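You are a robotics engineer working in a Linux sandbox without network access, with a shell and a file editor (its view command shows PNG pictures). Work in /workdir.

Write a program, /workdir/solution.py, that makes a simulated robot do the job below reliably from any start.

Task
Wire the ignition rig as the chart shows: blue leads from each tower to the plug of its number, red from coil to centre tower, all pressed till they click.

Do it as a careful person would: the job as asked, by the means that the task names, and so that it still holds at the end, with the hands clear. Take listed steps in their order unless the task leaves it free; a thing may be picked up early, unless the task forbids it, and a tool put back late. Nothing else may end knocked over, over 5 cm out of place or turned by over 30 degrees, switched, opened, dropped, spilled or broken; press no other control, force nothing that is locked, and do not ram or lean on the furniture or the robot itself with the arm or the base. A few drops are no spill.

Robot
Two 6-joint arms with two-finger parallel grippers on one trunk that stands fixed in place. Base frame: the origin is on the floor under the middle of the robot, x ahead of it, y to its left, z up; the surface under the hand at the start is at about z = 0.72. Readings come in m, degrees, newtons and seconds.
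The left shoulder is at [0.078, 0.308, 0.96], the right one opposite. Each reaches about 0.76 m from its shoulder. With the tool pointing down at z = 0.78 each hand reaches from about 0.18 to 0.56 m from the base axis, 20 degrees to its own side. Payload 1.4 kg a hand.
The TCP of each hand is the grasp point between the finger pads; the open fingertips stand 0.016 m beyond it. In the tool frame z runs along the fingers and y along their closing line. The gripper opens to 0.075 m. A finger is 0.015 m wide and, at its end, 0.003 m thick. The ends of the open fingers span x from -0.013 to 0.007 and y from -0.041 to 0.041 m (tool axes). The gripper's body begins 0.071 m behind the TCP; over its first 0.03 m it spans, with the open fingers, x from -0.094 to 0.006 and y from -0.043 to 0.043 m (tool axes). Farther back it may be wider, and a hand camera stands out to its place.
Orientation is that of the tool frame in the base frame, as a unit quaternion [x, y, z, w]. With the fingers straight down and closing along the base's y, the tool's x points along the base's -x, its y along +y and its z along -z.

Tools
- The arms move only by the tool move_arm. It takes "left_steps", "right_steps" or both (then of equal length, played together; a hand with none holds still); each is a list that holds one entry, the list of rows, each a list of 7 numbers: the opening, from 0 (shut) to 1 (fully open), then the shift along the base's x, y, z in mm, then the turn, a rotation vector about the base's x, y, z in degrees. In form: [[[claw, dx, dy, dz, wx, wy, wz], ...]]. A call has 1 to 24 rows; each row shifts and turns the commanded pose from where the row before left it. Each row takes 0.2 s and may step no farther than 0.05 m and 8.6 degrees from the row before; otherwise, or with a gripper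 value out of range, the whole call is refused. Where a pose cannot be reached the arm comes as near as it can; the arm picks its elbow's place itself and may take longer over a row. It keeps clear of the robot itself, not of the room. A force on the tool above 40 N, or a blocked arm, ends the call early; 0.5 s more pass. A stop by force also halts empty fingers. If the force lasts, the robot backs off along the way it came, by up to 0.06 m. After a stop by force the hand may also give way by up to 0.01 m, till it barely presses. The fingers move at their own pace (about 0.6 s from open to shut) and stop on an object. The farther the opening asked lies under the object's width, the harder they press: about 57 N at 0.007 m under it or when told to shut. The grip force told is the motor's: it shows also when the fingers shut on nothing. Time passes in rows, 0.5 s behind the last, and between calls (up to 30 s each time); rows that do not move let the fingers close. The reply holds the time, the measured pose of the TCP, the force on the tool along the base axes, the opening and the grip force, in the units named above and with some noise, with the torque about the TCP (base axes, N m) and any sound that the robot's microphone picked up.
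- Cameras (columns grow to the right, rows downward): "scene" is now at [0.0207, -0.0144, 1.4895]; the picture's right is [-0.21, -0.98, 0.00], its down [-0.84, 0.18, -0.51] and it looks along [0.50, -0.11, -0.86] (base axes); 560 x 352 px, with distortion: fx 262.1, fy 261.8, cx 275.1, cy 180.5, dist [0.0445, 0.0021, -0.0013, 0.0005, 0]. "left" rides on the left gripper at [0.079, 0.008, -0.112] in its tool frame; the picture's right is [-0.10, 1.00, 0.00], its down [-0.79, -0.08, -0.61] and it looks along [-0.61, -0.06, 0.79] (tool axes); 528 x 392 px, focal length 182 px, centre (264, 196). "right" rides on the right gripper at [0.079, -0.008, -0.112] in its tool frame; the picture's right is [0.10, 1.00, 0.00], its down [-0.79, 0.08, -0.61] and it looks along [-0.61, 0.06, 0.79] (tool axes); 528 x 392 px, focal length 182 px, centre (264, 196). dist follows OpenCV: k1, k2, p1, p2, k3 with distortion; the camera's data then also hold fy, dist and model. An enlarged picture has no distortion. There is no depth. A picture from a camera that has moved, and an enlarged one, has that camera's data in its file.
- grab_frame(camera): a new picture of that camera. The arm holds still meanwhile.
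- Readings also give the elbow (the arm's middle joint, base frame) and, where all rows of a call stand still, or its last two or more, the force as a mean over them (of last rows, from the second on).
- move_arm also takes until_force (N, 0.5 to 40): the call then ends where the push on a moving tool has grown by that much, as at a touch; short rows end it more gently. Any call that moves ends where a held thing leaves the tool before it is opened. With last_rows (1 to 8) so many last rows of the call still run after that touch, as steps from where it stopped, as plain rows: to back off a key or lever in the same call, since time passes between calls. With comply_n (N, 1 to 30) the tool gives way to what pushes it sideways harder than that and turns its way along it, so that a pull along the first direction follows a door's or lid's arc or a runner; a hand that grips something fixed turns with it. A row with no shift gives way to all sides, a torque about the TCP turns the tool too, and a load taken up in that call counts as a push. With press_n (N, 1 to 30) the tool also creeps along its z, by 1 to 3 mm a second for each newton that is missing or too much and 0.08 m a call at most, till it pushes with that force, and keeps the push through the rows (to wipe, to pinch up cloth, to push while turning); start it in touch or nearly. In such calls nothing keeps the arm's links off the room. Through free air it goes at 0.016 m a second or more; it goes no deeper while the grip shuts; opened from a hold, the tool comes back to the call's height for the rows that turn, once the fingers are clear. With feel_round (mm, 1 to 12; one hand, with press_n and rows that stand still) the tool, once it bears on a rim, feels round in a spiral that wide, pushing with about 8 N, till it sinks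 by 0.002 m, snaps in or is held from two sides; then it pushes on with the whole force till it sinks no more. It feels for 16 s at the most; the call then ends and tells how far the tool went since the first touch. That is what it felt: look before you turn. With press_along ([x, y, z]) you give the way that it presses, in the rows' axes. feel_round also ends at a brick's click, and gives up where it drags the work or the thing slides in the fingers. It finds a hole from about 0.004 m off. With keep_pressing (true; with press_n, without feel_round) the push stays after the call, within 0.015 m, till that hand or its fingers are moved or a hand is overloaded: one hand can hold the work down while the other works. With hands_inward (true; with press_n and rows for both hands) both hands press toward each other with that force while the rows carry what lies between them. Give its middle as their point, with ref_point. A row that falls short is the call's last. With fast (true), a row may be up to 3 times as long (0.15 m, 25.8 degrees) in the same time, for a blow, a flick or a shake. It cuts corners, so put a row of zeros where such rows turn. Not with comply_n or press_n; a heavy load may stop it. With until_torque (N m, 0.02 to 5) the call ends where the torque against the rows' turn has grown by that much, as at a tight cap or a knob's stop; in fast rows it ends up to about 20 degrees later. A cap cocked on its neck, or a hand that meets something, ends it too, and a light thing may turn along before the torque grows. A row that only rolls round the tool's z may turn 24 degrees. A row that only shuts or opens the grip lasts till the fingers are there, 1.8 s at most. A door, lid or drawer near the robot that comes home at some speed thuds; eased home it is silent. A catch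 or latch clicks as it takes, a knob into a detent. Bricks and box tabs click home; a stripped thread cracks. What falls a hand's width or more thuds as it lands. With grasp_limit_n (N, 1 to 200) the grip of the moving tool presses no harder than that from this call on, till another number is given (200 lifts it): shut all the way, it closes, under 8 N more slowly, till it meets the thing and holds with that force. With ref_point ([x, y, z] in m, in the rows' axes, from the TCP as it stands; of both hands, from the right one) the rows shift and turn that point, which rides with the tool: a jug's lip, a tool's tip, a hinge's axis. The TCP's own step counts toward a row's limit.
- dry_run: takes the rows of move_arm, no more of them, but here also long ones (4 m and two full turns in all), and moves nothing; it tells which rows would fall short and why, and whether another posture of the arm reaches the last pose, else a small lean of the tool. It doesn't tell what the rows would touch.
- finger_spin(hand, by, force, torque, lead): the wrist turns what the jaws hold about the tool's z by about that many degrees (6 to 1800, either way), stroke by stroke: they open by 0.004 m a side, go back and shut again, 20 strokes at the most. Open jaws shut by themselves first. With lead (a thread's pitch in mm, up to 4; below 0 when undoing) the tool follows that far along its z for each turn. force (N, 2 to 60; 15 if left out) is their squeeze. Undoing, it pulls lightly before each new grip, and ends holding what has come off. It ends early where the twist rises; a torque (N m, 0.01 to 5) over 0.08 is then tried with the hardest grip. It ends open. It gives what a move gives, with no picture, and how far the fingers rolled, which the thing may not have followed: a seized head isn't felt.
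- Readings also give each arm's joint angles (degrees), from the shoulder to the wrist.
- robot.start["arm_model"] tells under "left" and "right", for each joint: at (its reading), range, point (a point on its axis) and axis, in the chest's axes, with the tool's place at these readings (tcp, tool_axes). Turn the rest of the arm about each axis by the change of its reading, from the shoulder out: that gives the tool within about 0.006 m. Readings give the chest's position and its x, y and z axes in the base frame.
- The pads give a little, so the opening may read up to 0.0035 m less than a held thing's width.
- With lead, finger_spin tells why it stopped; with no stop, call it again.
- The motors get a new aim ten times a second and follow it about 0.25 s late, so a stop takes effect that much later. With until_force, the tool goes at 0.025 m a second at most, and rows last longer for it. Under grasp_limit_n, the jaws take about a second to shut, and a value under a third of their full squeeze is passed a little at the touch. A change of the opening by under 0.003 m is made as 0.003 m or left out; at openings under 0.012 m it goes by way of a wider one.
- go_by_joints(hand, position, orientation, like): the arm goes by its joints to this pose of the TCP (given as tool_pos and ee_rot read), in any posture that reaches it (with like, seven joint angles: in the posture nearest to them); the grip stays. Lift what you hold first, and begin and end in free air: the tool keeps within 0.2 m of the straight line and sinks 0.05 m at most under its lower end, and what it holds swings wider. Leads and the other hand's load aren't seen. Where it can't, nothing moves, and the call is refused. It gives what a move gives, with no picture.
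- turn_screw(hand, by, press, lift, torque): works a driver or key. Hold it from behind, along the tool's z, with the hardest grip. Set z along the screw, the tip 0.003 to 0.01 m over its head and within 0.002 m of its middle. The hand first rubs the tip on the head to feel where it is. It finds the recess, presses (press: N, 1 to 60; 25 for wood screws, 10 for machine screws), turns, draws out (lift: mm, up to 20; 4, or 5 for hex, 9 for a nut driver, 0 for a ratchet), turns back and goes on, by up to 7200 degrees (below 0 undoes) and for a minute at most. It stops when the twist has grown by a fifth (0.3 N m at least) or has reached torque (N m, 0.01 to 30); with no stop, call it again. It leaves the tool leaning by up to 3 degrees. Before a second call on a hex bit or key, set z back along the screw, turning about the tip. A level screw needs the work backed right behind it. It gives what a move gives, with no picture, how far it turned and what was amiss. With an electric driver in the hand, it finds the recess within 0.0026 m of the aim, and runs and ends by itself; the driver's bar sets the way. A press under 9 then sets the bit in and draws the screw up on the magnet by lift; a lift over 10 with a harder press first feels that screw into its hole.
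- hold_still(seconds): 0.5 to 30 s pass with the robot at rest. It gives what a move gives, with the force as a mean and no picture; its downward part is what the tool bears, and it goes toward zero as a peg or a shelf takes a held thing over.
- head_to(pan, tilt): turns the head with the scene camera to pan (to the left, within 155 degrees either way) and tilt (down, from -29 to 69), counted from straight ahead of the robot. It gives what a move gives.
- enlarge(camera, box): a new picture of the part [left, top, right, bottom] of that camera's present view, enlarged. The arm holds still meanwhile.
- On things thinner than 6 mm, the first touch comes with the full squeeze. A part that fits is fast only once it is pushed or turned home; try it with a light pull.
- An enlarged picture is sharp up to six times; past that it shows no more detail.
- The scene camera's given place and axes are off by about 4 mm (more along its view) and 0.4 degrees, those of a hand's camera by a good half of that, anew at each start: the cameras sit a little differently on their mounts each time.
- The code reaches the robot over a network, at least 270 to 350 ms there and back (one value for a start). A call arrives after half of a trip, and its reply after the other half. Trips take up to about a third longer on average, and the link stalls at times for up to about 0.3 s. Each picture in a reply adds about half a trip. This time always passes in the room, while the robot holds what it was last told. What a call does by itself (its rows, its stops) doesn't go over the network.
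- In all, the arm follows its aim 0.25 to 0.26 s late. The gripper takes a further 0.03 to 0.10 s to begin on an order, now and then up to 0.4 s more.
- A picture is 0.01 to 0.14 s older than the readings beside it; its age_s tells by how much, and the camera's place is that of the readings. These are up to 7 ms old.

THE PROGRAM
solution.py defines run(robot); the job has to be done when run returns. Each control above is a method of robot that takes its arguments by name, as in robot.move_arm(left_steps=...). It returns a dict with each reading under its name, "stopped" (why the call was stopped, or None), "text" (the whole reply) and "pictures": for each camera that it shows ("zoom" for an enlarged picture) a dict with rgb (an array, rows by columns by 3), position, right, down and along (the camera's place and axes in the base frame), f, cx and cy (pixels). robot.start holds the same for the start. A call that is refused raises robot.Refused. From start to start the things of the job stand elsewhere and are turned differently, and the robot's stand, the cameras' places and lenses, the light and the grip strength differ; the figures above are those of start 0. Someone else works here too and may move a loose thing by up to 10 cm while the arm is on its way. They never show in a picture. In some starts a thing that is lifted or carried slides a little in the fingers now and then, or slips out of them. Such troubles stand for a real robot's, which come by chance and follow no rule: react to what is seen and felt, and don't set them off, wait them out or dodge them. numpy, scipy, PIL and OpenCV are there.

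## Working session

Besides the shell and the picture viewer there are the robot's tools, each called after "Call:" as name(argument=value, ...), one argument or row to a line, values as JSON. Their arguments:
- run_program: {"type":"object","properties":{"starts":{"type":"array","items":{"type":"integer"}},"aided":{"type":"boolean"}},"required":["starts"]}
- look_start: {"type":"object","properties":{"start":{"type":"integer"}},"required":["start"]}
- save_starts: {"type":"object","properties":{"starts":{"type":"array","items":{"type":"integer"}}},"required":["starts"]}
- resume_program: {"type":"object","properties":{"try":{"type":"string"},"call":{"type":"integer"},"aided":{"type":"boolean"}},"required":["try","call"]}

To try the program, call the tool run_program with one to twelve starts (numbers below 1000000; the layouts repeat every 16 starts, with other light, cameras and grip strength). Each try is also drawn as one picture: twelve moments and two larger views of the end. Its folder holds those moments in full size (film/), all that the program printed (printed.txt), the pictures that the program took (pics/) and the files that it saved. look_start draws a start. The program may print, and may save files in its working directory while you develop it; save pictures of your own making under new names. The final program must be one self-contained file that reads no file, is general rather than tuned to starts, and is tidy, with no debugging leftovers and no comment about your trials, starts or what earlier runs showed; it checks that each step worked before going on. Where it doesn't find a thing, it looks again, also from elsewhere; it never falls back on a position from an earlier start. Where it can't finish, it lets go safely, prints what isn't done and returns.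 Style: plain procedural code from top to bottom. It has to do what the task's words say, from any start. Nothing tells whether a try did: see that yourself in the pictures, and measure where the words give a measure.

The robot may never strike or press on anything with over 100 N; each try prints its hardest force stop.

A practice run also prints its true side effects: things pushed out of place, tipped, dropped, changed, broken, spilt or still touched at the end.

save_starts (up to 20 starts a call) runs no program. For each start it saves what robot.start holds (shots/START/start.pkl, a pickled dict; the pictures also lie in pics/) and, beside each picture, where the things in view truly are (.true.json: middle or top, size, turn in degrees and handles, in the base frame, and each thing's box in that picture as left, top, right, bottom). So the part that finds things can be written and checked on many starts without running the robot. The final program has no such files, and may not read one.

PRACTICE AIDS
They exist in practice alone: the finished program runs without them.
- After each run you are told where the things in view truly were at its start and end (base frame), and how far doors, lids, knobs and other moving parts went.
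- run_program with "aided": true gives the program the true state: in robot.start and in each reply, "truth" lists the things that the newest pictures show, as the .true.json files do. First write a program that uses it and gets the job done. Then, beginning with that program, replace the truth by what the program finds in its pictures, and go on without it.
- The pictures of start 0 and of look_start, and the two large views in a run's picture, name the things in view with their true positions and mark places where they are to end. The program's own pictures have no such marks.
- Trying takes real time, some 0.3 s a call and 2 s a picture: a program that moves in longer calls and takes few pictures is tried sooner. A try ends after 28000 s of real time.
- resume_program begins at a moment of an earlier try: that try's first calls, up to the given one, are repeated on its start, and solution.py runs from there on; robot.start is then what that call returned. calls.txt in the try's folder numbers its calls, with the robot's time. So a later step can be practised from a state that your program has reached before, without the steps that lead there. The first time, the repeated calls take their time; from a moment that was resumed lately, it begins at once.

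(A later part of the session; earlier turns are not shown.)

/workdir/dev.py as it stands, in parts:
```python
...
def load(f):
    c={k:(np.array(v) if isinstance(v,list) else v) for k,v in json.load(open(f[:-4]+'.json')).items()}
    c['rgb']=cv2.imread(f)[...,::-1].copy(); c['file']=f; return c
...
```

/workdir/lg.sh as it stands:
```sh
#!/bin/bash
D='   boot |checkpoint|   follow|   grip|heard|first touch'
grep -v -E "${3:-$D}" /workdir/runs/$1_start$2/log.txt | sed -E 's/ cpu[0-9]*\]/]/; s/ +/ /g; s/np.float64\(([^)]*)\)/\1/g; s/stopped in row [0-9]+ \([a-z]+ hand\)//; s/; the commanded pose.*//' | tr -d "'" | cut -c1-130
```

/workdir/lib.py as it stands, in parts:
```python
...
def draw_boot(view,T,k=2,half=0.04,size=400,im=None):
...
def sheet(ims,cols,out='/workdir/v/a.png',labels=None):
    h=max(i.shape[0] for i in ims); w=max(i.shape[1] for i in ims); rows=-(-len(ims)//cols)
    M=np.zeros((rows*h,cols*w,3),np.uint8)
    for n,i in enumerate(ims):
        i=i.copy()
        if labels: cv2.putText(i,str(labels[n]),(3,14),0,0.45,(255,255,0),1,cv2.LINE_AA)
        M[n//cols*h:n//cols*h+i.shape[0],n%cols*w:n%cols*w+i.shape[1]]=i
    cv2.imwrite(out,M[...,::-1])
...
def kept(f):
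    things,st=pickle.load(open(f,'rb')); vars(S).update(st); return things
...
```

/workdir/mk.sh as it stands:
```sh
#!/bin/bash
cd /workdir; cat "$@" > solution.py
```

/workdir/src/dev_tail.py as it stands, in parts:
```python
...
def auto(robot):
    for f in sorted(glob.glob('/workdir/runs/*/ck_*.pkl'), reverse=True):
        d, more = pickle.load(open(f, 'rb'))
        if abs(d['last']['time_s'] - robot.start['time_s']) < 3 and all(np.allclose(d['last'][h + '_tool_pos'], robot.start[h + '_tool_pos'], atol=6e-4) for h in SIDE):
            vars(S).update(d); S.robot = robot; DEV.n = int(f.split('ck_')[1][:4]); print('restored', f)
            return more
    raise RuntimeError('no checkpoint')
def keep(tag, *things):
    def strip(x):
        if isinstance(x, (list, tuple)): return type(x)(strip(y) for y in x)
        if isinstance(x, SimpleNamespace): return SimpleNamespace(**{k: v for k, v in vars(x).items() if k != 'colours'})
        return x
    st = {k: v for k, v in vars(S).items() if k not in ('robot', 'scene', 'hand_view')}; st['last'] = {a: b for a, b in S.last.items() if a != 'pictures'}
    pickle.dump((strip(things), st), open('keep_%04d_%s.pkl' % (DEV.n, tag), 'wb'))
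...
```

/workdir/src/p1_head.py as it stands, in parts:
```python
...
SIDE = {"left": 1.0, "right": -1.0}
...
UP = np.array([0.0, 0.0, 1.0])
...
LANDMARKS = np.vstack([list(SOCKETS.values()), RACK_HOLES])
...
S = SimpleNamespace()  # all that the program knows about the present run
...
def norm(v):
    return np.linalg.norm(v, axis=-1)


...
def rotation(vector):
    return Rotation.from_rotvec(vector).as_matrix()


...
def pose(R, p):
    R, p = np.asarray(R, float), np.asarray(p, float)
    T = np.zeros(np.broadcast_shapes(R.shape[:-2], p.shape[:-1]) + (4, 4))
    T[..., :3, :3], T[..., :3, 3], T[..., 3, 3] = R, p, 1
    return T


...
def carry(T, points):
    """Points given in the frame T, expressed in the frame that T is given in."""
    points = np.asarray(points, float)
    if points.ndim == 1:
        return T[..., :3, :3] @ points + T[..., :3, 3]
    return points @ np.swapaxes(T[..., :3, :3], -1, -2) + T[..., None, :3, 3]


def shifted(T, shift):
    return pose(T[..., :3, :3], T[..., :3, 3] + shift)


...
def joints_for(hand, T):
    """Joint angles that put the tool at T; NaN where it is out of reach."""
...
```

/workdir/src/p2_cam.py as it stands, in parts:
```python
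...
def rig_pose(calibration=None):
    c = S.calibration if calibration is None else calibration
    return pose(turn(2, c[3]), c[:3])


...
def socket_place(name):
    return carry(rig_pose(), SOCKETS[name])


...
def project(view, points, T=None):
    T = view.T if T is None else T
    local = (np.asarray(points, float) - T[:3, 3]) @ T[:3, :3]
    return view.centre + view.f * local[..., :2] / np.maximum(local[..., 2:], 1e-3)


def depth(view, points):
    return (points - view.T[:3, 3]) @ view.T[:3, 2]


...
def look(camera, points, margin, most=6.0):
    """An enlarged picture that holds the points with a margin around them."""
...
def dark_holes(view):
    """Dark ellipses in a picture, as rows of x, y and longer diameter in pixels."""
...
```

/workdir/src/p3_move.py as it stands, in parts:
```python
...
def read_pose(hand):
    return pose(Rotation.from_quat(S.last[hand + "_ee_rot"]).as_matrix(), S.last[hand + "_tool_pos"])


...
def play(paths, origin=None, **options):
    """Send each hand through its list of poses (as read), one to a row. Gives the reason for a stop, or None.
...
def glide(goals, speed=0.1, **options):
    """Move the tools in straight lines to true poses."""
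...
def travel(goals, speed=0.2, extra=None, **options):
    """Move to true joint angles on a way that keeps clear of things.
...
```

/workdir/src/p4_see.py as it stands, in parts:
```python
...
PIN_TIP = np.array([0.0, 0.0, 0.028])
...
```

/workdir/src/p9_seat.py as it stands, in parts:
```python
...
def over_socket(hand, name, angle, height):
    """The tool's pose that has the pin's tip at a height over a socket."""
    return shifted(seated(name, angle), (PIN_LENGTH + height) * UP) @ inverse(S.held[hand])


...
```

```bash
cd /workdir && ./lg.sh 020 4 '   boot |checkpoint|   follow|first touch' | tail -n 62
```

```text
[175 334s] tip [-0.8 -0.5 2.5]
[176 341s] STOP : it sank and bears again, or is held from two sides
[176 341s] felt [ 2.2 0.9 -9.6] [-3.43 -5.17 8.4 ]
[177 344s] push 6 [ 1.4 -1. -13. ] [-4.37 -3.96 8.57]
[178 346s] push 10 [ 0.1 -2.9 -16.3] [-1.85 0.18 13.09]
[179 348s] push 14 [ -2.3 -5.4 -20.9] [-0.87 0.32 17.7 ]
[180 349s] push 14 [ -2.2 -5.5 -23.7] [-0.38 0.76 17.91]
[181 351s] {heard: snap}
[181 351s] push 18 [ -3.3 -7.1 -29.8] [-0.83 0.06 19.91]
[182 355s] eased [ 1.5 0.2 -17.3] [ -7.5 -11.03 11.31]
[186 366s] seat left {left: plug 5, right: tower 5} {left: -110.0, right: -180.0} cost 6.0 [-1. 22. -1.]
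[190 370s] grip left [0.66] [-0.6 0.1 -7.7] [ 1. -5. -2.]
[192 372s] hover plug 5 True [ 0.3 -4.1 0.4]
[198 378s] tip [1.4 1.1 5.6]
[199 386s] STOP : it sank and bears again, or is held from two sides
[199 386s] felt [-3.2 -2.3 1. ] [-0.99 -2.83 10.67]
[204 391s] grip left [0.69] [ 0.9 1.1 -1.1] [-2. 2. 1.]
[210 396s] hover plug 5 True [ 1. -2.8 0.7]
[216 403s] tip [0.7 0. 4.6]
[217 409s] STOP : it sank and bears again, or is held from two sides
[217 409s] felt [-0.8 -1.5 0.6] [-2.89 -1.85 10.02]
[220 411s] grip left [0.73] [ 0. -1.1 -0.2] [ 0. -1. 0.]
[225 416s] hover plug 5 True [ 0.9 -2. 0.6]
[231 421s] tip [-0.5 1.5 5.8]
[232 427s] STOP : it sank and bears again, or is held from two sides
[232 427s] felt [-1.7 -1.7 -0.1] [-3.16 -2.12 9.83]
[233 429s] seat failed
[233 429s] seat left {left: plug 5, right: tower 5} {left: 130.0, right: -180.0} cost 10.9 [-1. 26. -1.]
[242 446s] grip left [0.81 0.49] [ 0.7 -0.4 1.4] [2. 4. 1.]
[245 449s] hover plug 5 True [-1. -0.2 -0.1]
[252 454s] tip [-2.4 -2.3 4.4]
[253 461s] STOP : it sank and bears again, or is held from two sides
[253 461s] felt [ 1.7 0.8 -3.7] [-2.35 2.79 8.73]
[257 464s] grip left [0.79 0.41] [-0.5 -0.1 3.1] [ 1. 2. -1.]
[260 467s] hover plug 5 True [-1.3 0.3 -0.4]
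[267 473s] tip [0.4 1. 3.3]
[268 478s] STOP : it sank and bears again, or is held from two sides
[268 478s] felt [ 2.7 1. -2.9] [-2.07 2.68 8.84]
[272 481s] grip left [0.8 0.4] [ 0.4 -0.7 -0.2] [-0. -1. -0.]
[275 484s] hover plug 5 True [-0.6 1. 0.1]
[282 490s] tip [ 0.3 -0.1 4.1]
[283 498s] STOP : it sank and bears again, or is held from two sides
[283 498s] felt [-13.3 3.3 -13. ] [-2.34 3.54 8.71]
[284 501s] push 6 [-14.5 3.9 -14.4] [-1.39 5.45 9.17]
[285 502s] push 10 [-14.8 3.6 -14.7] [-3.62 2.21 17.46]
[286 504s] push 14 [-15.5 5.1 -15.4] [-1.04 -0.88 17.43]
[287 506s] push 14 [-15.6 5.4 -15.8] [-0.54 -0.76 19.64]
[288 508s] push 18 [-16.1 5.7 -16.5] [-1.36 -1.26 20.11]
[289 510s] push 18 [-16.6 5.8 -17.5] [-0.85 -2.16 21.2 ]
[290 512s] push 22 [-18. 5.6 -19.3] [-1.55 -1.33 23.15]
[291 513s] push 22 [-20.7 4.8 -21.3] [-1.28 -0.76 27.63]
[292 514s] push 26 [-21. 4.5 -21.6] [-0.9 0.3 25.4]
[293 515s] push 30 [-21.1 4.6 -21.8] [-0.6 1.1 25. ]
[294 516s] push 34 [-21.4 4.7 -21.9] [-0.8 0.6 24.8]
[295 519s] STOP : the force on the tool passed its limit at 55 N (the readings are from after the
[295 519s] eased [-14.4 2.7 -16.1] [-8.8 6.9 16.1]
[296 521s] pull 4 0.4 [-7.18 14.13 10.53] 0.0099
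[297 523s] pull 8 0.9 [-4.61 8.62 3.94] 0.0099
[298 525s] pull 12 20.5 [-2.07 -2.22 0.91] 0.0099
[300 530s] seat failed
[309 541s] inspect [42] []
[310 546s] {heard: pop}
```

```bash
cd /workdir && ./lg.sh 020 0 '   boot |checkpoint' | grep -E "follow|closed|take cost" | head -48; ls runs/020_start0/ | grep keep | tr '\n' ' ' | sed 's/keep_//g; s/.pkl//g'
```

```text
[86 212s] take cost 3.6 False [-59. 18. -10.]
[92 230s] follow [ 0.42 0.65 -0.03] [ 1. -6.4 2.5] [-9. -1. 0.]
[95 230s] follow [ 0.43 0.64 -0.03] [-0.2 0.3 0.4] [ 1. 0. -1.]
[100 235s] follow [0.59 0.64 0.02] [ 0.7 -2.4 -3. ] [6. 1. 7.]
[103 235s] follow [ 0.58 0.63 -0.04] [-0.1 0.3 0.2] [ 0. 0. -1.]
[109 246s] closed 0.0
[118 262s] take cost 3.2 False [-59. 18. -10.]
[124 280s] follow [ 0.51 0.48 -0.08] [ 1.4 -2.1 1.6] [-4. 0. -0.]
[127 280s] follow [ 0.55 0.45 -0.06] [-0.1 -0. -0.2] [ 1. 1. -1.]
[132 285s] follow [ 0.54 0.46 -0.08] [0.3 0.3 0.3] [ 0. -1. 1.]
[138 294s] closed 0.0
[147 309s] take cost 3.3 False [-59. 18. -10.]
[153 329s] follow [ 0.44 0.59 -0.05] [-0.3 -0.4 1.7] [-2. 1. -0.]
[156 329s] follow [ 0.45 0.61 -0.06] [-0.1 -0. -0.2] [ 1. -0. 2.]
[161 335s] follow [ 0.57 0.6 -0.06] [1. 0. 1.2] [-2. -1. -3.]
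[165 341s] closed 0.0079
[177 358s] take cost 207.4
[186 383s] take cost 0.0 False [ 0. -10. 0.]
[192 404s] follow [0.45 0.81 0.42] [ 1.7 -0.2 -0.3] [ 3. -1. 4.]
[195 404s] follow [0.44 0.82 0.45] [-0.2 -0.1 0.3] [-0. 0. -0.]
[200 410s] follow [0.6 0.83 0.46] [0.1 0.2 0.1] [ 0. -0. -0.]
[202 414s] closed 0.0104
[215 434s] take cost 2.1 False [ 49. -28. -13.]
[220 453s] follow [0.66 0.48] [-24.5 -6.7 2.9] [-6. -4. 13.]
[222 453s] follow [0.65 0.5 ] [ 1.2 0.4 -0.6] [ 0. -1. 1.]
[226 458s] follow [0.68 0.45] [-4.9 -9.6 -0.6] [ 2. -0. -2.]
[228 458s] follow [0.74 0.43] [-0.7 -0.6 0.3] [-0. 1. 1.]
[234 467s] closed 0.0
[245 491s] take cost 4.0 False [59. 18. 10.]
[249 506s] follow [0.7 0.57] [-4. 3. 1.6] [ 2. -2. -2.]
[251 506s] follow [0.67 0.57] [-0. 0.1 -0.1] [-0. -0. 0.]
[255 511s] follow [0.59 0.37] [-1.9 0.6 -0.1] [ 2. -0. -1.]
[257 511s] follow [0.64 0.39] [-0.2 -2.4 1.5] [-1. 0. 4.]
[259 511s] follow [0.67 0.39] [ 0.2 0.7 -0.2] [ 0. -0. 0.]
[263 519s] closed 0.0047
[272 534s] take cost 2.6 False [60. 0. 0.]
[278 551s] follow [0.68 0.8 0.76] [ 5.5 4.8 -1.6] [4. 2. 9.]
[281 551s] follow [0.71 0.82 0.81] [-0.4 -0.5 0.4] [-0. 0. 0.]
[285 557s] follow [0.79 0.81] [-0.4 0.1 -0.2] [-1. -0. -0.]
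[291 565s] closed 0.0
[300 582s] take cost 2.0 False [ 59. -18. -10.]
[306 600s] follow [0.7 0.78 0.81] [-8.9 6.5 -1.3] [ 0. -2. -6.]
[309 600s] follow [0.68 0.78 0.79] [-0.2 -0.3 -0. ] [-0. -0. -0.]
[315 608s] follow [0.67 0.62] [-1.2 -1.2 -0.7] [-1. 1. 0.]
[321 616s] closed 0.0112
0066_pick 0086_air 0092_hand 0095_hand 0100_hand 0103_hand 0118_air 0124_hand 0127_hand 0132_hand 0147_air 0153_hand 0156_hand 0161_hand 0168_hand 0177_air 0186_air 0192_hand 0195_hand 0200_hand 0205_hand 0215_air 0220_hand 0222_hand 0226_hand 0228_hand 0245_air 0249_hand 0251_hand 0255_hand 0257_hand 0259_hand 0272_air 0278_hand 0281_hand 0285_hand 0300_air 0306_hand 0309_hand 0315_hand 0323_hand 0332_hand 0335_hover 0343_low 0352_hand 0355_hover 0363_low 0380_hand 0384_hover 0388_low 0412_rig 
```

```bash
cd /workdir && cat > t27.py <<'EOF'
from lib import *
ims=[];lab=[]
r,s=sys.argv[1:3]
for n in sys.argv[3:]:
    f=glob.glob(f'runs/{r}_start{s}/keep_{int(n):04d}_*.pkl')[0]
    V,B=kept(f)[:2]
    for k in range(3):
        if k<len(V): ims.append(draw_boot(V[k],B,size=260,half=0.045)); lab.append(n+V[k].camera)
        else: ims.append(np.zeros((260,260,3),np.uint8)); lab.append('')
sheet(ims,6,labels=lab)
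EOF
python3 t27.py 020 0 103 168 228 259 285 315 323 200; sed -n '100,110p;280,292p' runs/020_start0/calls.txt | cut -c1-200
```

```text
100 236.8 s enlarge
101 237.4 s enlarge
102 237.9 s enlarge
103 238.4 s enlarge
104 240.1 s move_arm
105 241.1 s move_arm
106 242.3 s move_arm
107 243.3 s move_arm
108 244.3 s move_arm
109 245.5 s move_arm
110 246.9 s move_arm
280 553.8 s enlarge
281 554.3 s enlarge
282 556.1 s move_arm
283 557.1 s move_arm
284 557.4 s enlarge
285 557.9 s enlarge
286 559.6 s move_arm
287 560.8 s move_arm
288 561.8 s move_arm
289 562.8 s move_arm
290 563.8 s move_arm
291 565.2 s move_arm
292 566.5 s move_arm
```

View /workdir/v/a.png

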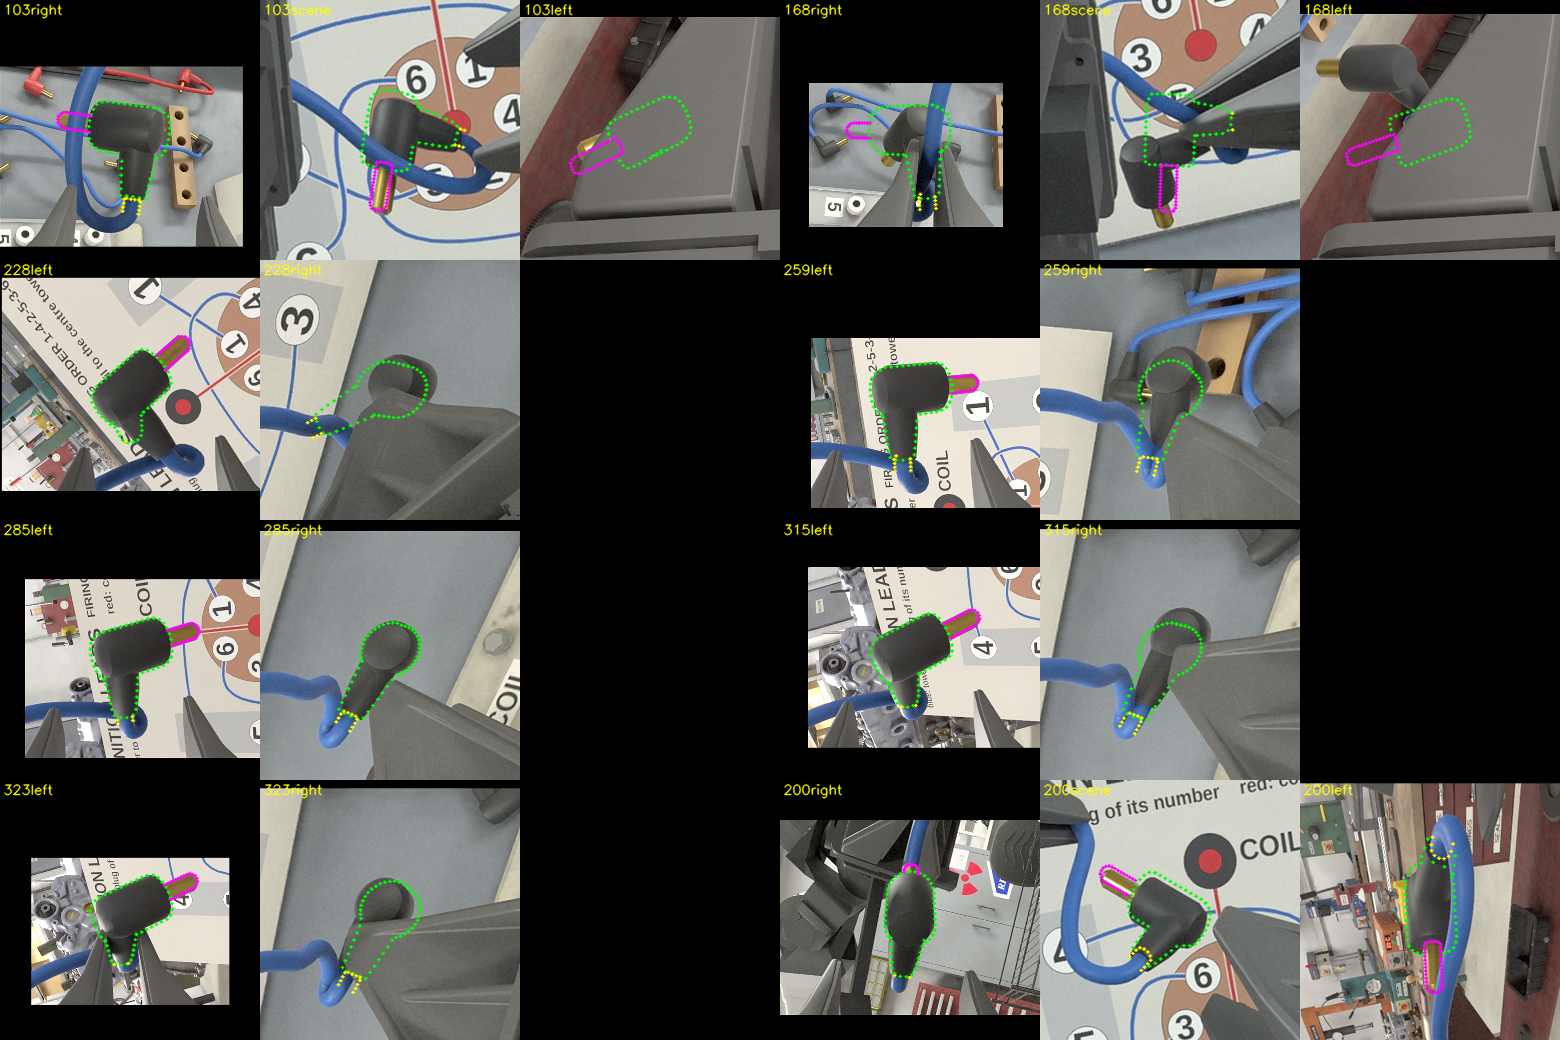

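```bash
cd /workdir && ls runs/020_start[14]/ | grep -E "hover|low" | tr '\n' ' ' | sed 's/keep_//g; s/.pkl//g'; cat > t28.py <<'EOF'
from lib import *
ims=[];lab=[]
for a in sys.argv[2:]:
    s,n=a.split(':')
    f=glob.glob(f'runs/{sys.argv[1]}_start{s}/keep_{int(n):04d}_*.pkl')[0]
    if 'hover' in f:
        v,name=kept(f); im=v.rgb.copy()
        for u in project(v,carry(rig_pose(),LANDMARKS[:14])): cv2.drawMarker(im,tuple(u.astype(int).tolist()),(0,255,0),0,8)
        for h in dark_holes(v): cv2.circle(im,(int(h[0]),int(h[1])),int(h[2]/2+3),(255,0,255),1)
        ims.append(cv2.resize(im,(480,356))); lab.append(a+name)
    else:
        V,B=kept(f)
        ims.append(cv2.resize(V[0].rgb,(480,356))); lab.append(a)
sheet(ims,4,labels=lab)
EOF
python3 t28.py 020 1:193 1:200 0:384 0:388 4:192 4:198 4:245 4:252 4:275 4:282 0:335 0:343
```

```text
0148_hover 0156_low 0172_hover 0174_low 0177_hover 0179_low 0182_hover 0184_low 0193_hover 0200_low 0210_hover 0214_low 0223_hover 0230_low 0169_hover 0175_low 0192_hover 0198_low 0210_hover 0216_low 0225_hover 0231_low 0245_hover 0252_low 0260_hover 0267_low 0275_hover 0282_low 
```

View /workdir/v/a.png

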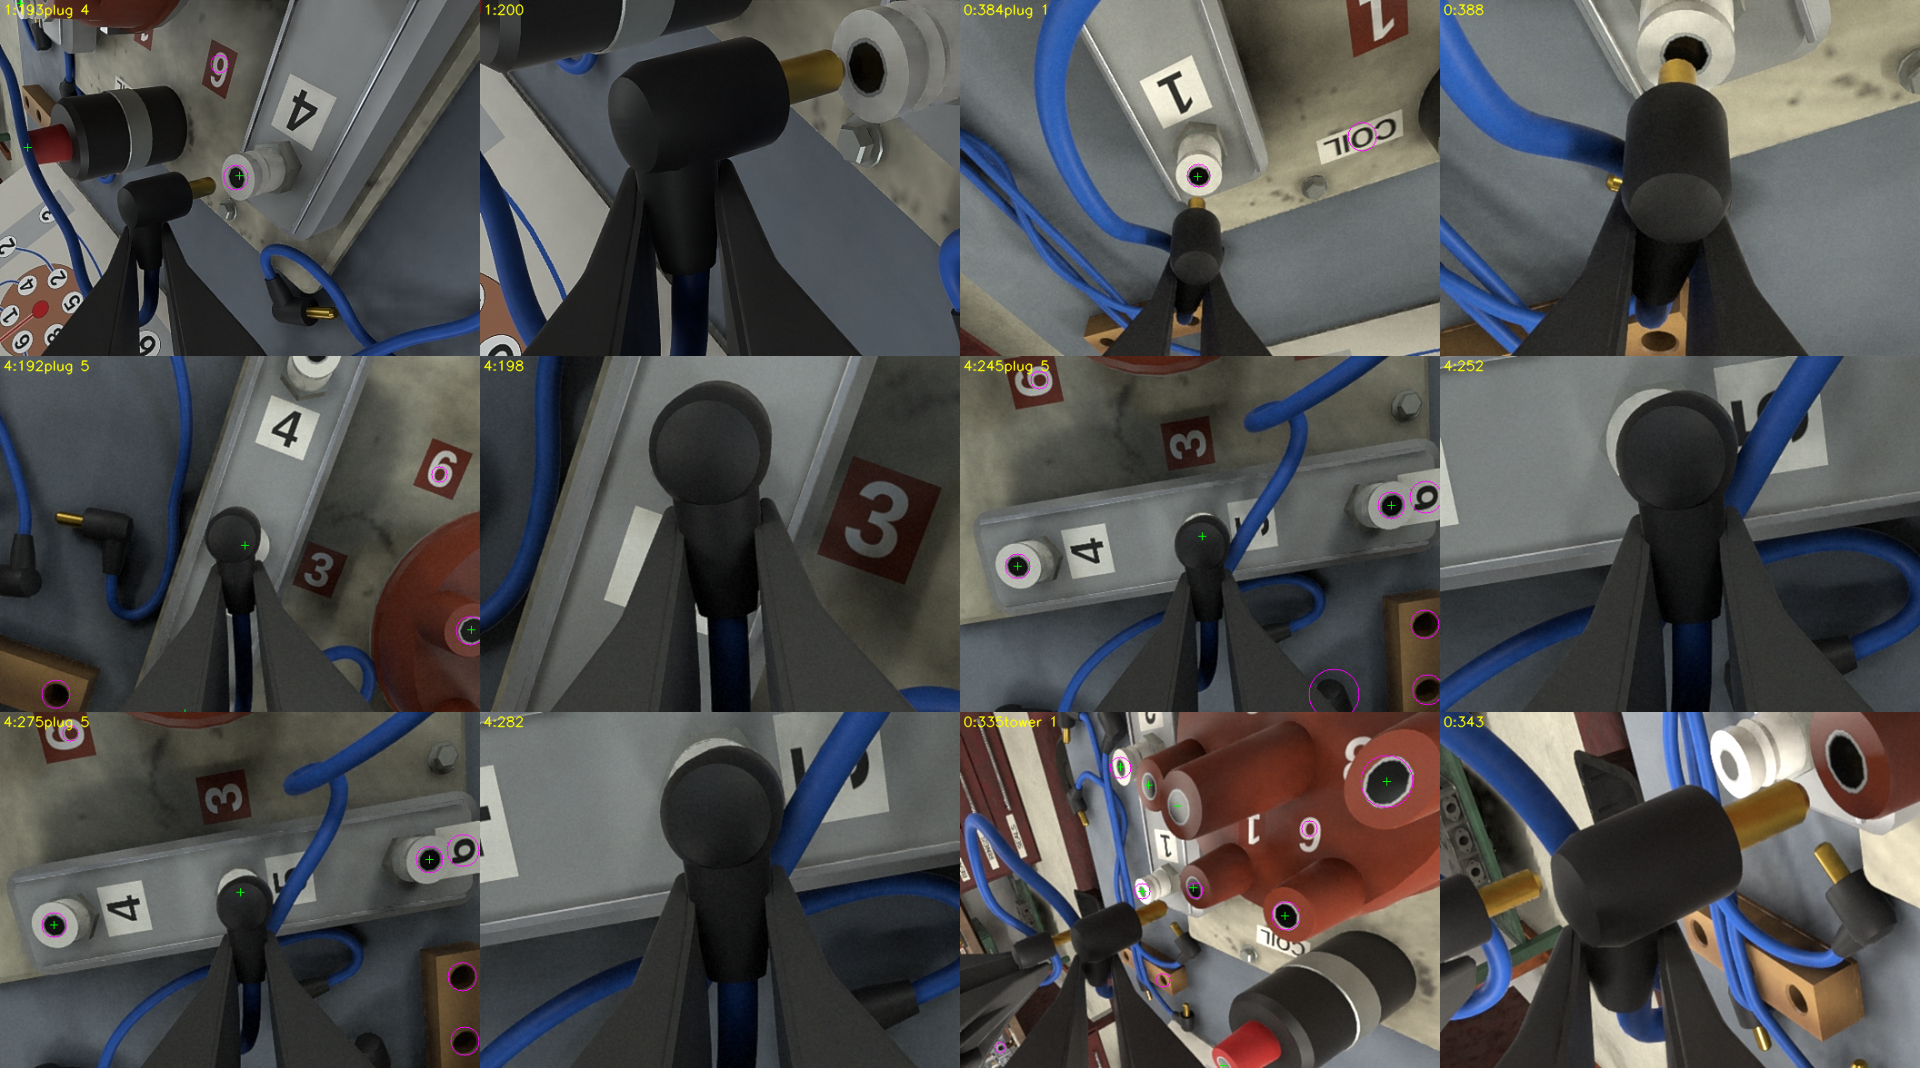

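```bash
cd /workdir && ls runs/*/log.pkl | tr '\n' ' '; cat > t29.py <<'EOF'
from lib import *
S.calibration=np.zeros(46)
rows=[]
for f in sys.argv[1:]:
    L=pickle.load(open(f,'rb'))
    cmd={h:None for h in SIDE}; prev={h:None for h in SIDE}
    for n,name,a,r in L:
        if 'time_s' not in r: continue
        S.last=r
        for h in SIDE:
            meas=read_pose(h); qm=joints_for(h,meas)
            if name=='move_arm' and h+'_steps' in a:
                st=np.array(a[h+'_steps'][0])
                if cmd[h] is None: cmd[h]=prev[h] if prev[h] is not None else meas
                T=cmd[h].copy()
                for row in st: T=pose(rotation(np.radians(row[4:]))@T[:3,:3],T[:3,3]+row[1:4]/1000)
                dq=joints_for(h,T)-joints_for(h,cmd[h]); cmd[h]=T
                if r['stopped'] or 'press_n' in a: cmd[h]=meas
                if len(st)<=3 and prev[h] is not None: print(n,h[0],len(st),'dcmd',np.degrees(dq).round(2),'dq',np.degrees(qm-joints_for(h,prev[h])).round(2),'err',np.degrees(qm-joints_for(h,T)).round(2))
            prev[h]=meas
EOF
python3 t29.py $(ls runs/017*/log.pkl | head -1) | sed 's/  */ /g' | head -40
```

```text
runs/004_start8/log.pkl runs/005_start0/log.pkl runs/005_start13/log.pkl runs/005_start4/log.pkl runs/005_start6/log.pkl runs/006_start1/log.pkl runs/006_start10/log.pkl runs/006_start11/log.pkl runs/006_start12/log.pkl runs/006_start14/log.pkl runs/006_start15/log.pkl runs/006_start2/log.pkl runs/006_start3/log.pkl runs/006_start5/log.pkl runs/006_start7/log.pkl runs/006_start8/log.pkl runs/006_start9/log.pkl runs/007_start0/log.pkl runs/007_start1/log.pkl runs/007_start4/log.pkl runs/007_start7/log.pkl runs/008_start1/log.pkl runs/009_start1/log.pkl runs/013_start1/log.pkl runs/014_start1/log.pkl ls: cannot access 'runs/017*/log.pkl':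 No such file or directory
```

```bash
cd /workdir && python3 t29.py runs/013_start1/log.pkl | sed 's/  */ /g' | head -30; python3 - <<'EOF'
import pickle
L=pickle.load(open('/workdir/runs/013_start1/log.pkl','rb'))
for n,name,a,r in L:
    if name=='move_arm': print(r['text'][:900]); break
EOF
```

```text
54 l 1 dcmd [-0.03 nan nan nan 0.38 -1.74] dq [-0.04 0.28 -0.01 -0.96 -0.83 0.55] err [-32.77 nan nan nan 47.17 200.02]
55 l 1 dcmd [-0.04 nan nan nan 0.11 0.35] dq [-0.08 -0.02 -0.42 0.06 -0.26 0.09] err [-32.8 nan nan nan 46.8 199.76]
56 l 1 dcmd [ 0.04 nan nan nan 0.08 -0.12] dq [-0.08 0.03 -0.04 0.02 -0.12 -0.07] err [-32.93 nan nan nan 46.6 199.82]
57 l 1 dcmd [ 0.06 nan nan nan 0.05 -0.27] dq [-0.03 -0.09 0.4 -0.03 0.02 -0.01] err [-33.01 nan nan nan 46.58 200.08]
60 l 1 dcmd [-0.16 nan nan nan -0.63 3.64] dq [ 0.43 1.09 -0.61 -2.17 -1.22 0.63] err [-32. nan nan nan 35.89 193.93]
61 l 1 dcmd [-0.23 nan nan nan -0.86 3.99] dq [ 0.01 0.17 0.37 -1.44 -0.23 0.2 ] err [-31.76 nan nan nan 36.52 190.15]
62 l 1 dcmd [-0.22 nan nan nan -0.74 4.65] dq [-0.01 0.1 0.01 -0.19 0.2 0.1 ] err [-31.55 nan nan nan 37.46 185.6 ]
63 l 1 dcmd [-0.19 nan nan nan -0.62 5.77] dq [-0.05 0.09 -0.17 0.26 -0.07 -0.11] err [-31.41 nan nan nan 38.01 179.72]
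64 l 1 dcmd [ 0. nan nan nan 0. 0.] dq [ 0.32 0.13 -0.11 -0.83 1.45 -0.15] err [-31.09 nan nan nan 39.46 179.57]
69 l 1 dcmd [ -0.08 nan nan nan -0.09 358.9 ] dq [ 0.04 0.62 -0.9 -0.01 0.17 0.22] err [ -24.15 nan nan nan 44.56 -143.45]
71 l 1 dcmd [ 0.08 nan nan nan -0.05 -2.77] dq [ 0.28 0.3 -0.13 -0.14 0.12 0.11] err [ -23.94 nan nan nan 44.73 -140.56]
72 l 1 dcmd [-0.03 nan nan nan -0.01 -1.5 ] dq [-0.04 -0.06 0.75 -1. 0.18 0.65] err [ -23.96 nan nan nan 44.92 -138.41]
73 l 1 dcmd [-0.02 nan nan nan -0.04 1.19] dq [ 0.08 -0.06 0.37 -0.68 0.1 -0.06] err [ -23.86 nan nan nan 45.06 -139.66]
74 l 1 dcmd [-0.04 nan nan nan 0.09 0.88] dq [-0.01 0. -0.14 0.14 -0. -0.01] err [ -23.83 nan nan nan 44.97 -140.54]
75 l 1 dcmd [-0.02 nan nan nan 0.09 0.74] dq [-0.27 -0.02 -0.28 -0.06 0.09 -0.03] err [ -24.07 nan nan nan 44.97 -141.32]
92 l 1 dcmd [0. 0. 0. 0. 0. 0.] dq [-0.04 0.24 -0.22 0.8 2.54 -1.41] err [-0.04 0.24 -0.22 0.8 2.54 -1.41]
93 l 3 dcmd [-5.2 -8.29 3.03 9.52 -2.75 -6.09] dq [-4.95 -8.07 3.79 9.89 0.09 -6.39] err [ 0.2 0.46 0.55 1.17 5.38 -1.72]
time_s: 149.2
left_tool_pos: [0.2793, 0.0969, 0.7971]
left_ee_rot: [0.013, 0.942, -0.335, -0.012]
left_force: [-0.1, 1.4, 3.2]
left_torque: [0.11, 0.0, 0.0]
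left_opening: 0.0305
left_grasp_force: 0.1
left_joint angles: [20.4, 23.0, 0.0, 135.5, 7.7, 52.9, 23.4]
left_elbow: [0.1749, 0.2569, 1.2028]
right_tool_pos: [0.2771, -0.4762, 1.0975]
right_ee_rot: [0.326, 0.886, -0.116, 0.308]
right_force: [-0.8, 0.5, -1.4]
right_torque: [-0.05, 0.13, 0.01]
right_opening: 0.0751
right_grasp_force: 0.0
right_joint angles: [-38.3, -18.9, 0.0, 98.4, 62.0, 91.6, 1.5]
right_elbow: [0.009, -0.2591, 1.21]
left joints allow a turn about the tool's z of: [150.0, -90.0]
chest position: [0.0, -0.0, 0.9599]
chest axes: [[1.0, 0.0, 0.0], [0.0, 1.0, 0.0], [0.0, 0.0, 1.0]]
head pan, tilt: [-14.1, 58.7]
```

```bash
cd /workdir && ls runs/020_start1/ck* runs/020_start0/ck* | tr '\n' ' '; cat > src/e13.py <<'EOF'
def run(robot):
    more = auto(robot)
    hand = 'left'; name = 'plug 4'
    T = over_socket(hand, name, np.radians(30), 0.02)
    travel({hand: joints_for(hand, shifted(T, 0.01 * UP))}, 0.1, carrying)
    glide({hand: T}, 0.05)
    rec = []
    def step(d, rows=1):
        A = read_pose(hand)
        B = shifted(A, np.array(d) / 1000)
        play({hand: [B] * rows})
        v = look(hand, socket_place(name), 0.015)
        rec.append((d, rows, A, read_pose(hand), dark_holes(v), v.T, v.f, v.centre))
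    for _ in range(3): step([0, 0, 0])
    for e in np.eye(3):
        for s in (1, 1, 1, 1, -1, -1, -1, -1): step(s * e)
    for e in np.eye(3):
        for s in (3, 3, -3, -3): step(s * e, 3)
    for e in np.eye(3):
        for s in (0.4, 0.4, 0.4, -0.4, -0.4, -0.4): step(s * e, 2)
    keep('rec', rec)
EOF
./mk.sh src/p[1-9]_*.py src/dev_tail.py src/e13.py
```

```text
runs/020_start0/ck_0056.pkl runs/020_start0/ck_0208.pkl runs/020_start0/ck_0323.pkl runs/020_start0/ck_0376.pkl runs/020_start0/ck_0402.pkl runs/020_start1/ck_0051.pkl runs/020_start1/ck_0114.pkl runs/020_start1/ck_0136.pkl runs/020_start1/ck_0164.pkl runs/020_start1/ck_0184.pkl runs/020_start1/ck_0238.pkl 
```

Call:
resume_program(
  try="020_start1",
  call=164,
)

```text
start 1: the program ran to its end; ended at 442 s after 116 calls; force stops 0; side effects: blue lead b is still touched; picture: runs/021_start1/film.png
truly, at the start (base frame, m): blue ignition lead middle [0.426, 0.066, 0.738]; black boot middle [0.273, 0.055, 0.746], turned -90.0 degrees; black boot middle [0.579, 0.055, 0.746], turned 90.0 degrees; blue ignition lead middle [0.515, 0.145, 0.74]; black boot middle [0.364, 0.112, 0.728], turned -160.0 degrees; black boot middle [0.633, 0.112, 0.728], turned 65.0 degrees; blue ignition lead middle [0.483, 0.061, 0.731]; black boot middle [0.387, 0.044, 0.729], turned -121.0 degrees; black boot middle [0.53, 0.014, 0.73], turned 45.0 degrees; blue ignition lead middle [0.496, -0.284, 0.725]; black boot middle [0.353, -0.352, 0.728], turned 9.0 degrees; black boot middle [0.601, -0.253, 0.728], turned -84.0 degrees; blue ignition lead middle [0.427, -0.456, 0.734]; black boot middle [0.309, -0.43, 0.728], turned -61.0 degrees; blue ignition lead middle [0.395, -0.35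, 0.729]; black boot middle [0.253, -0.434, 0.728], turned -49.0 degrees
truly, at the end (base frame, m): blue ignition lead middle [0.426, 0.066, 0.738]; black boot middle [0.273, 0.055, 0.746], turned -90.0 degrees; black boot middle [0.579, 0.055, 0.746], turned 90.0 degrees; blue ignition lead middle [0.471, -0.097, 0.846]; black boot middle [0.381, -0.178, 0.829], turned -121.0 degrees; black boot middle [0.46, -0.013, 0.832], turned -59.0 degrees; blue ignition lead middle [0.483, 0.061, 0.731]; black boot middle [0.386, 0.044, 0.729], turned -128.0 degrees; black boot middle [0.53, 0.014, 0.73], turned 45.0 degrees; blue ignition lead middle [0.496, -0.284, 0.725]; black boot middle [0.353, -0.352, 0.728], turned 9.0 degrees; black boot middle [0.601, -0.253, 0.728], turned -84.0 degrees; blue ignition lead middle [0.427, -0.456, 0.734]; black boot middle [0.309, -0.43, 0.728], turned -61.0 degrees; black boot middle [0.503, -0.376, 0.727], turned -62.0 degrees; blue ignition lead middle [0.395, -0.35, 0.729]
restored /workdir/runs/020_start1/ck_0164.pkl
```

```bash
cd /workdir && cat > t30.py <<'EOF'
from lib import *
rec,=kept(glob.glob('runs/021_start1/keep*rec.pkl')[0])
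h='left'; tip=carry(S.held[h],PIN_TIP); hole=socket_place('plug 4'); e0=None
for d,rows,A,B,H,T,f,c in rec:
    v=SimpleNamespace(T=T,f=f,centre=c); u=project(v,hole); k=norm(H[:,:2]-u).argmin() if len(H) else None
    e=(H[k,:2]-u)*depth(v,hole)/f*1000 if k is not None else np.full(2,np.nan)
    qa,qb,qc=joints_for(h,A),joints_for(h,B),joints_for(h,shifted(A,np.array(d)/1000))
    print(np.round(d,1),rows,'tip',((carry(B,tip)-carry(A,tip))*1000).round(1),'cmd',np.degrees(qc-qa).round(2),'dq',np.degrees(qb-qa).round(2),'vis',e.round(1))
EOF
python3 t30.py | sed 's/  */ /g; s/\[ /[/g; s/ 0\./ ./g; s/-0\./-./g; s/\[0\./[./g'
```

```text
[0 0 0] 1 tip [1.7 -.5 .6] cmd [. . . . . .] dq [.02 -.02 .12 -.72 .21 .26] vis [.5 2.1]
[0 0 0] 1 tip [. . -.2] cmd [. . . . . .] dq [. .03 . -.03 . . ] vis [.5 2.1]
[0 0 0] 1 tip [-.1 .1 -.1] cmd [. . . . . .] dq [-.01 -. .04 -.03 -.01 -.01] vis [.4 2.1]
[1. . .] 1 tip [1. -.3 -1.3] cmd [-.04 .15 -.3 .18 -.03 -.04] dq [. .35 -.35 .07 .02 -.07] vis [.4 2.3]
[1. . .] 1 tip [.8 -.1 .3] cmd [-.04 .15 -.3 .18 -.03 -.04] dq [-.03 .09 -.21 .07 -.04 .04] vis [.4 2.2]
[1. . .] 1 tip [1.5 .2 .5] cmd [-.04 .15 -.3 .18 -.03 -.04] dq [-.09 .07 -.18 -.05 -. .11] vis [.3 2.4]
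[1. . .] 1 tip [2.1 -.7 1. ] cmd [-.04 .15 -.3 .18 -.03 -.04] dq [.02 .1 -.55 .32 .06 -.21] vis [.5 2.4]
[-1. -. -.] 1 tip [.2 .5 -.1] cmd [.04 -.15 .3 -.18 .03 .04] dq [-.06 -.06 .24 -.33 .06 .13] vis [.5 2.2]
[-1. -. -.] 1 tip [-2.1 -.2 -1.3] cmd [.04 -.15 .3 -.18 .03 .04] dq [.08 .01 .31 -.13 -.07 . ] vis [. 1.5]
[-1. -. -.] 1 tip [-1.5 .3 -.9] cmd [.04 -.15 .3 -.18 .03 .04] dq [.01 -.03 .22 .05 -.03 .04] vis [-.3 1.1]
[-1. -. -.] 1 tip [-2.4 .3 -1.7] cmd [.04 -.15 .3 -.18 .03 .04] dq [.07 -.01 .26 .22 .03 -.06] vis [-.6 .9]
[. 1. .] 1 tip [-. 1.2 -.7] cmd [-.12 -.05 .08 .06 -.09 -.12] dq [-.15 -.01 .24 -.19 -. .09] vis [-.3 2.2]
[. 1. .] 1 tip [-.2 .2 -.2] cmd [-.13 -.05 .08 .06 -.09 -.12] dq [. -.07 .22 -.24 .08 .01] vis [-.4 2.5]
[. 1. .] 1 tip [.5 1. .1] cmd [-.13 -.05 .08 .06 -.09 -.12] dq [-.14 -.02 -.01 .09 -.05 -.02] vis [-.6 2.8]
[. 1. .] 1 tip [.4 1.2 -.1] cmd [-.13 -.05 .08 .06 -.09 -.12] dq [-.18 .05 -.1 .23 -.15 -.06] vis [-.4 2.6]
[-. -1. -.] 1 tip [-. -.3 .1] cmd [.13 .05 -.08 -.06 .09 .12] dq [.06 -.06 .12 -.18 .12 .06] vis [-.6 2.3]
[-. -1. -.] 1 tip [.6 -.5 .4] cmd [.13 .05 -.08 -.06 .09 .12] dq [.06 .03 -.22 .13 .01 -.18] vis [-.5 1.6]
[-. -1. -.] 1 tip [-.7 -1.1 .2] cmd [.13 .05 -.08 -.06 .09 .12] dq [.15 -.01 -.02 .02 .03 .14] vis [-.8 .6]
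[-. -1. -.] 1 tip [-.5 -1.2 -.2] cmd [.13 .05 -.08 -.06 .09 .12] dq [.15 .12 -.19 .11 -.07 -.09] vis [-.6 .5]
[. . 1.] 1 tip [. -.3 .4] cmd [. -.15 -.01 .17 . . ] dq [.04 -.05 -.03 .05 .03 .04] vis [-.7 .3]
[. . 1.] 1 tip [.3 .3 .4] cmd [. -.15 -.01 .17 . . ] dq [-.04 -.14 .3 -.45 .11 .17] vis [-.8 .4]
[. . 1.] 1 tip [-.6 -.7 .4] cmd [. -.15 -.01 .17 . . ] dq [.09 -.03 -.08 .17 -.07 -.04] vis [-1. .5]
[. . 1.] 1 tip [1. .4 1.6] cmd [. -.15 -.01 .17 . . ] dq [-.09 -.21 .09 -.18 -. .07] vis [-1. .9]
[-. -. -1.] 1 tip [-.1 . .1] cmd [. .15 .01 -.17 . . ] dq [. -.03 .03 -. . . ] vis [-.9 .9]
[-. -. -1.] 1 tip [-.3 -.3 -.3] cmd [. .15 .01 -.17 . . ] dq [.04 .1 -.19 .25 -.07 -.15] vis [-.7 .5]
[-. -. -1.] 1 tip [-.3 -.5 . ] cmd [. .15 .01 -.17 . . ] dq [.08 -.02 .05 -.08 .05 .07] vis [-.5 .1]
[-. -. -1.] 1 tip [.3 .5 -.3] cmd [. .15 .01 -.17 . . ] dq [-.05 .01 -.03 .13 .08 -.01] vis [-. .7]
[3. . .] 3 tip [3.8 -.4 1.1] cmd [-.13 .44 -.91 .55 -.09 -.13] dq [-.12 .31 -.68 -.07 -.06 .01] vis [.3 1.5]
[3. . .] 3 tip [4.1 -.8 . ] cmd [-.13 .44 -.91 .55 -.09 -.13] dq [-.06 .5 -.85 -.03 .04 -.02] vis [.3 2. ]
[-3. -. -.] 3 tip [-2.6 -.1 -1. ] cmd [.13 -.44 .91 -.55 .09 .13] dq [.11 -.09 .33 .09 -.01 .06] vis [.1 1.6]
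[-3. -. -.] 3 tip [-5.8 1.9 -3.4] cmd [.13 -.44 .91 -.55 .09 .13] dq [.02 -.26 1.2 -.18 -.04 -.08] vis [-.8 1.4]
[. 3. .] 3 tip [.9 1.8 . ] cmd [-.38 -.15 .23 .18 -.27 -.37] dq [-.24 -.09 .18 -.11 .06 .13] vis [-.6 2.7]
[. 3. .] 3 tip [1.1 3.5 -.2] cmd [-.38 -.15 .23 .18 -.27 -.37] dq [-.43 -.14 .19 .16 -.01 -.14] vis [-.6 2.8]
[-. -3. -.] 3 tip [-1.8 -2.5 -. ] cmd [.38 .15 -.23 -.18 .27 .37] dq [.37 -.04 .11 -.17 .09 .12] vis [-1. .9]
[-. -3. -.] 3 tip [-1.3 -3.1 .7] cmd [.38 .15 -.23 -.17 .27 .37] dq [.39 .01 -.11 -.09 -.02 .1 ] vis [-1.1 .4]
[. . 3.] 3 tip [1.1 .3 1.7] cmd [. -.46 -.04 .5 . . ] dq [-.05 -.23 -.11 .23 .06 -.16] vis [-1.1 1.3]
[. . 3.] 3 tip [.7 -1. 3.1] cmd [. -.45 -.05 .5 . . ] dq [.05 -.26 -.17 .1 -.15 .04] vis [-1. .7]
[-. -. -3.] 3 tip [.4 .4 -.4] cmd [. .46 .05 -.5 . . ] dq [-.06 .07 -.02 -.05 .01 .06] vis [-.3 1.1]
[-. -. -3.] 3 tip [-.3 .2 -1.1] cmd [. .46 .04 -.5 . . ] dq [-.01 .11 .12 -.23 -.01 -.01] vis [.3 .7]
[.4 . . ] 2 tip [.8 . -.5] cmd [-.02 .06 -.12 .07 -.01 -.02] dq [-.04 .19 -.23 .06 -.03 -.03] vis [.1 1.2]
[.4 . . ] 2 tip [-.2 -.3 -.1] cmd [-.02 .06 -.12 .07 -.01 -.02] dq [.05 . .04 -.07 .03 .04] vis [-. .9]
[.4 . . ] 2 tip [.1 -.1 . ] cmd [-.02 .06 -.12 .07 -.01 -.02] dq [.01 .02 -.04 .01 .01 .01] vis [. 1.]
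[-.4 -. -. ] 2 tip [.6 .5 -. ] cmd [.02 -.06 .12 -.07 .01 .02] dq [-.06 -.02 .06 -.12 .08 .06] vis [.2 1.5]
[-.4 -. -. ] 2 tip [.1 -.1 . ] cmd [.02 -.06 .12 -.07 .01 .02] dq [.01 .02 -.04 .01 .01 .01] vis [.2 1.4]
[-.4 -. -. ] 2 tip [-.5 -.2 -.1] cmd [.02 -.06 .12 -.07 .01 .02] dq [.04 .03 -.12 .26 -.08 -.15] vis [.1 1. ]
[. .4 . ] 2 tip [.2 .4 -.1] cmd [-.05 -.02 .03 .02 -.04 -.05] dq [-.05 -.03 .16 -.26 .02 .03] vis [.2 1.5]
[. .4 . ] 2 tip [-.1 . -.2] cmd [-.05 -.02 .03 .02 -.04 -.05] dq [. .02 .03 -.05 . . ] vis [.1 1.5]
[. .4 . ] 2 tip [.2 .4 .1] cmd [-.05 -.02 .03 .02 -.04 -.05] dq [-.06 -.01 -.03 .08 -.04 -.06] vis [.1 2. ]
[-. -.4 -. ] 2 tip [-.1 . -.1] cmd [.05 .02 -.03 -.02 .04 .05] dq [. . .03 -.04 . . ] vis [. 2.]
[-. -.4 -. ] 2 tip [-.2 -.6 -.2] cmd [.05 .02 -.03 -.02 .04 .05] dq [.08 .03 .02 -.1 .06 .08] vis [-.1 1.5]
[-. -.4 -. ] 2 tip [-.1 . -.1] cmd [.05 .02 -.03 -.02 .04 .05] dq [. . .03 -.04 . . ] vis [-.1 1.5]
[. . .4] 2 tip [. .1 . ] cmd [. -.06 -.01 .07 . . ] dq [-.01 -.01 .01 .01 -.01 -.01] vis [-.2 1.6]
[. . .4] 2 tip [-.1 -. . ] cmd [. -.06 -.01 .07 . . ] dq [-.01 .02 -.05 .09 -.03 .11] vis [.1 1.7]
[. . .4] 2 tip [-. -.1 .1] cmd [. -.06 -.01 .07 . . ] dq [.03 -.05 .07 -.09 .04 -.09] vis [-.2 1.7]
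[-. -. -.4] 2 tip [. . .1] cmd [. .06 .01 -.07 . . ] dq [. -.02 -. .02 . . ] vis [-.1 1.7]
[-. -. -.4] 2 tip [-. .5 -.3] cmd [. .06 .01 -.07 . . ] dq [-.03 -. -.07 .3 .09 .05] vis [.2 2.1]
[-. -. -.4] 2 tip [-.1 -.4 -.2] cmd [. .06 .01 -.07 . . ] dq [.05 .06 -.06 . -.02 -.07] vis [.2 1.8]
```

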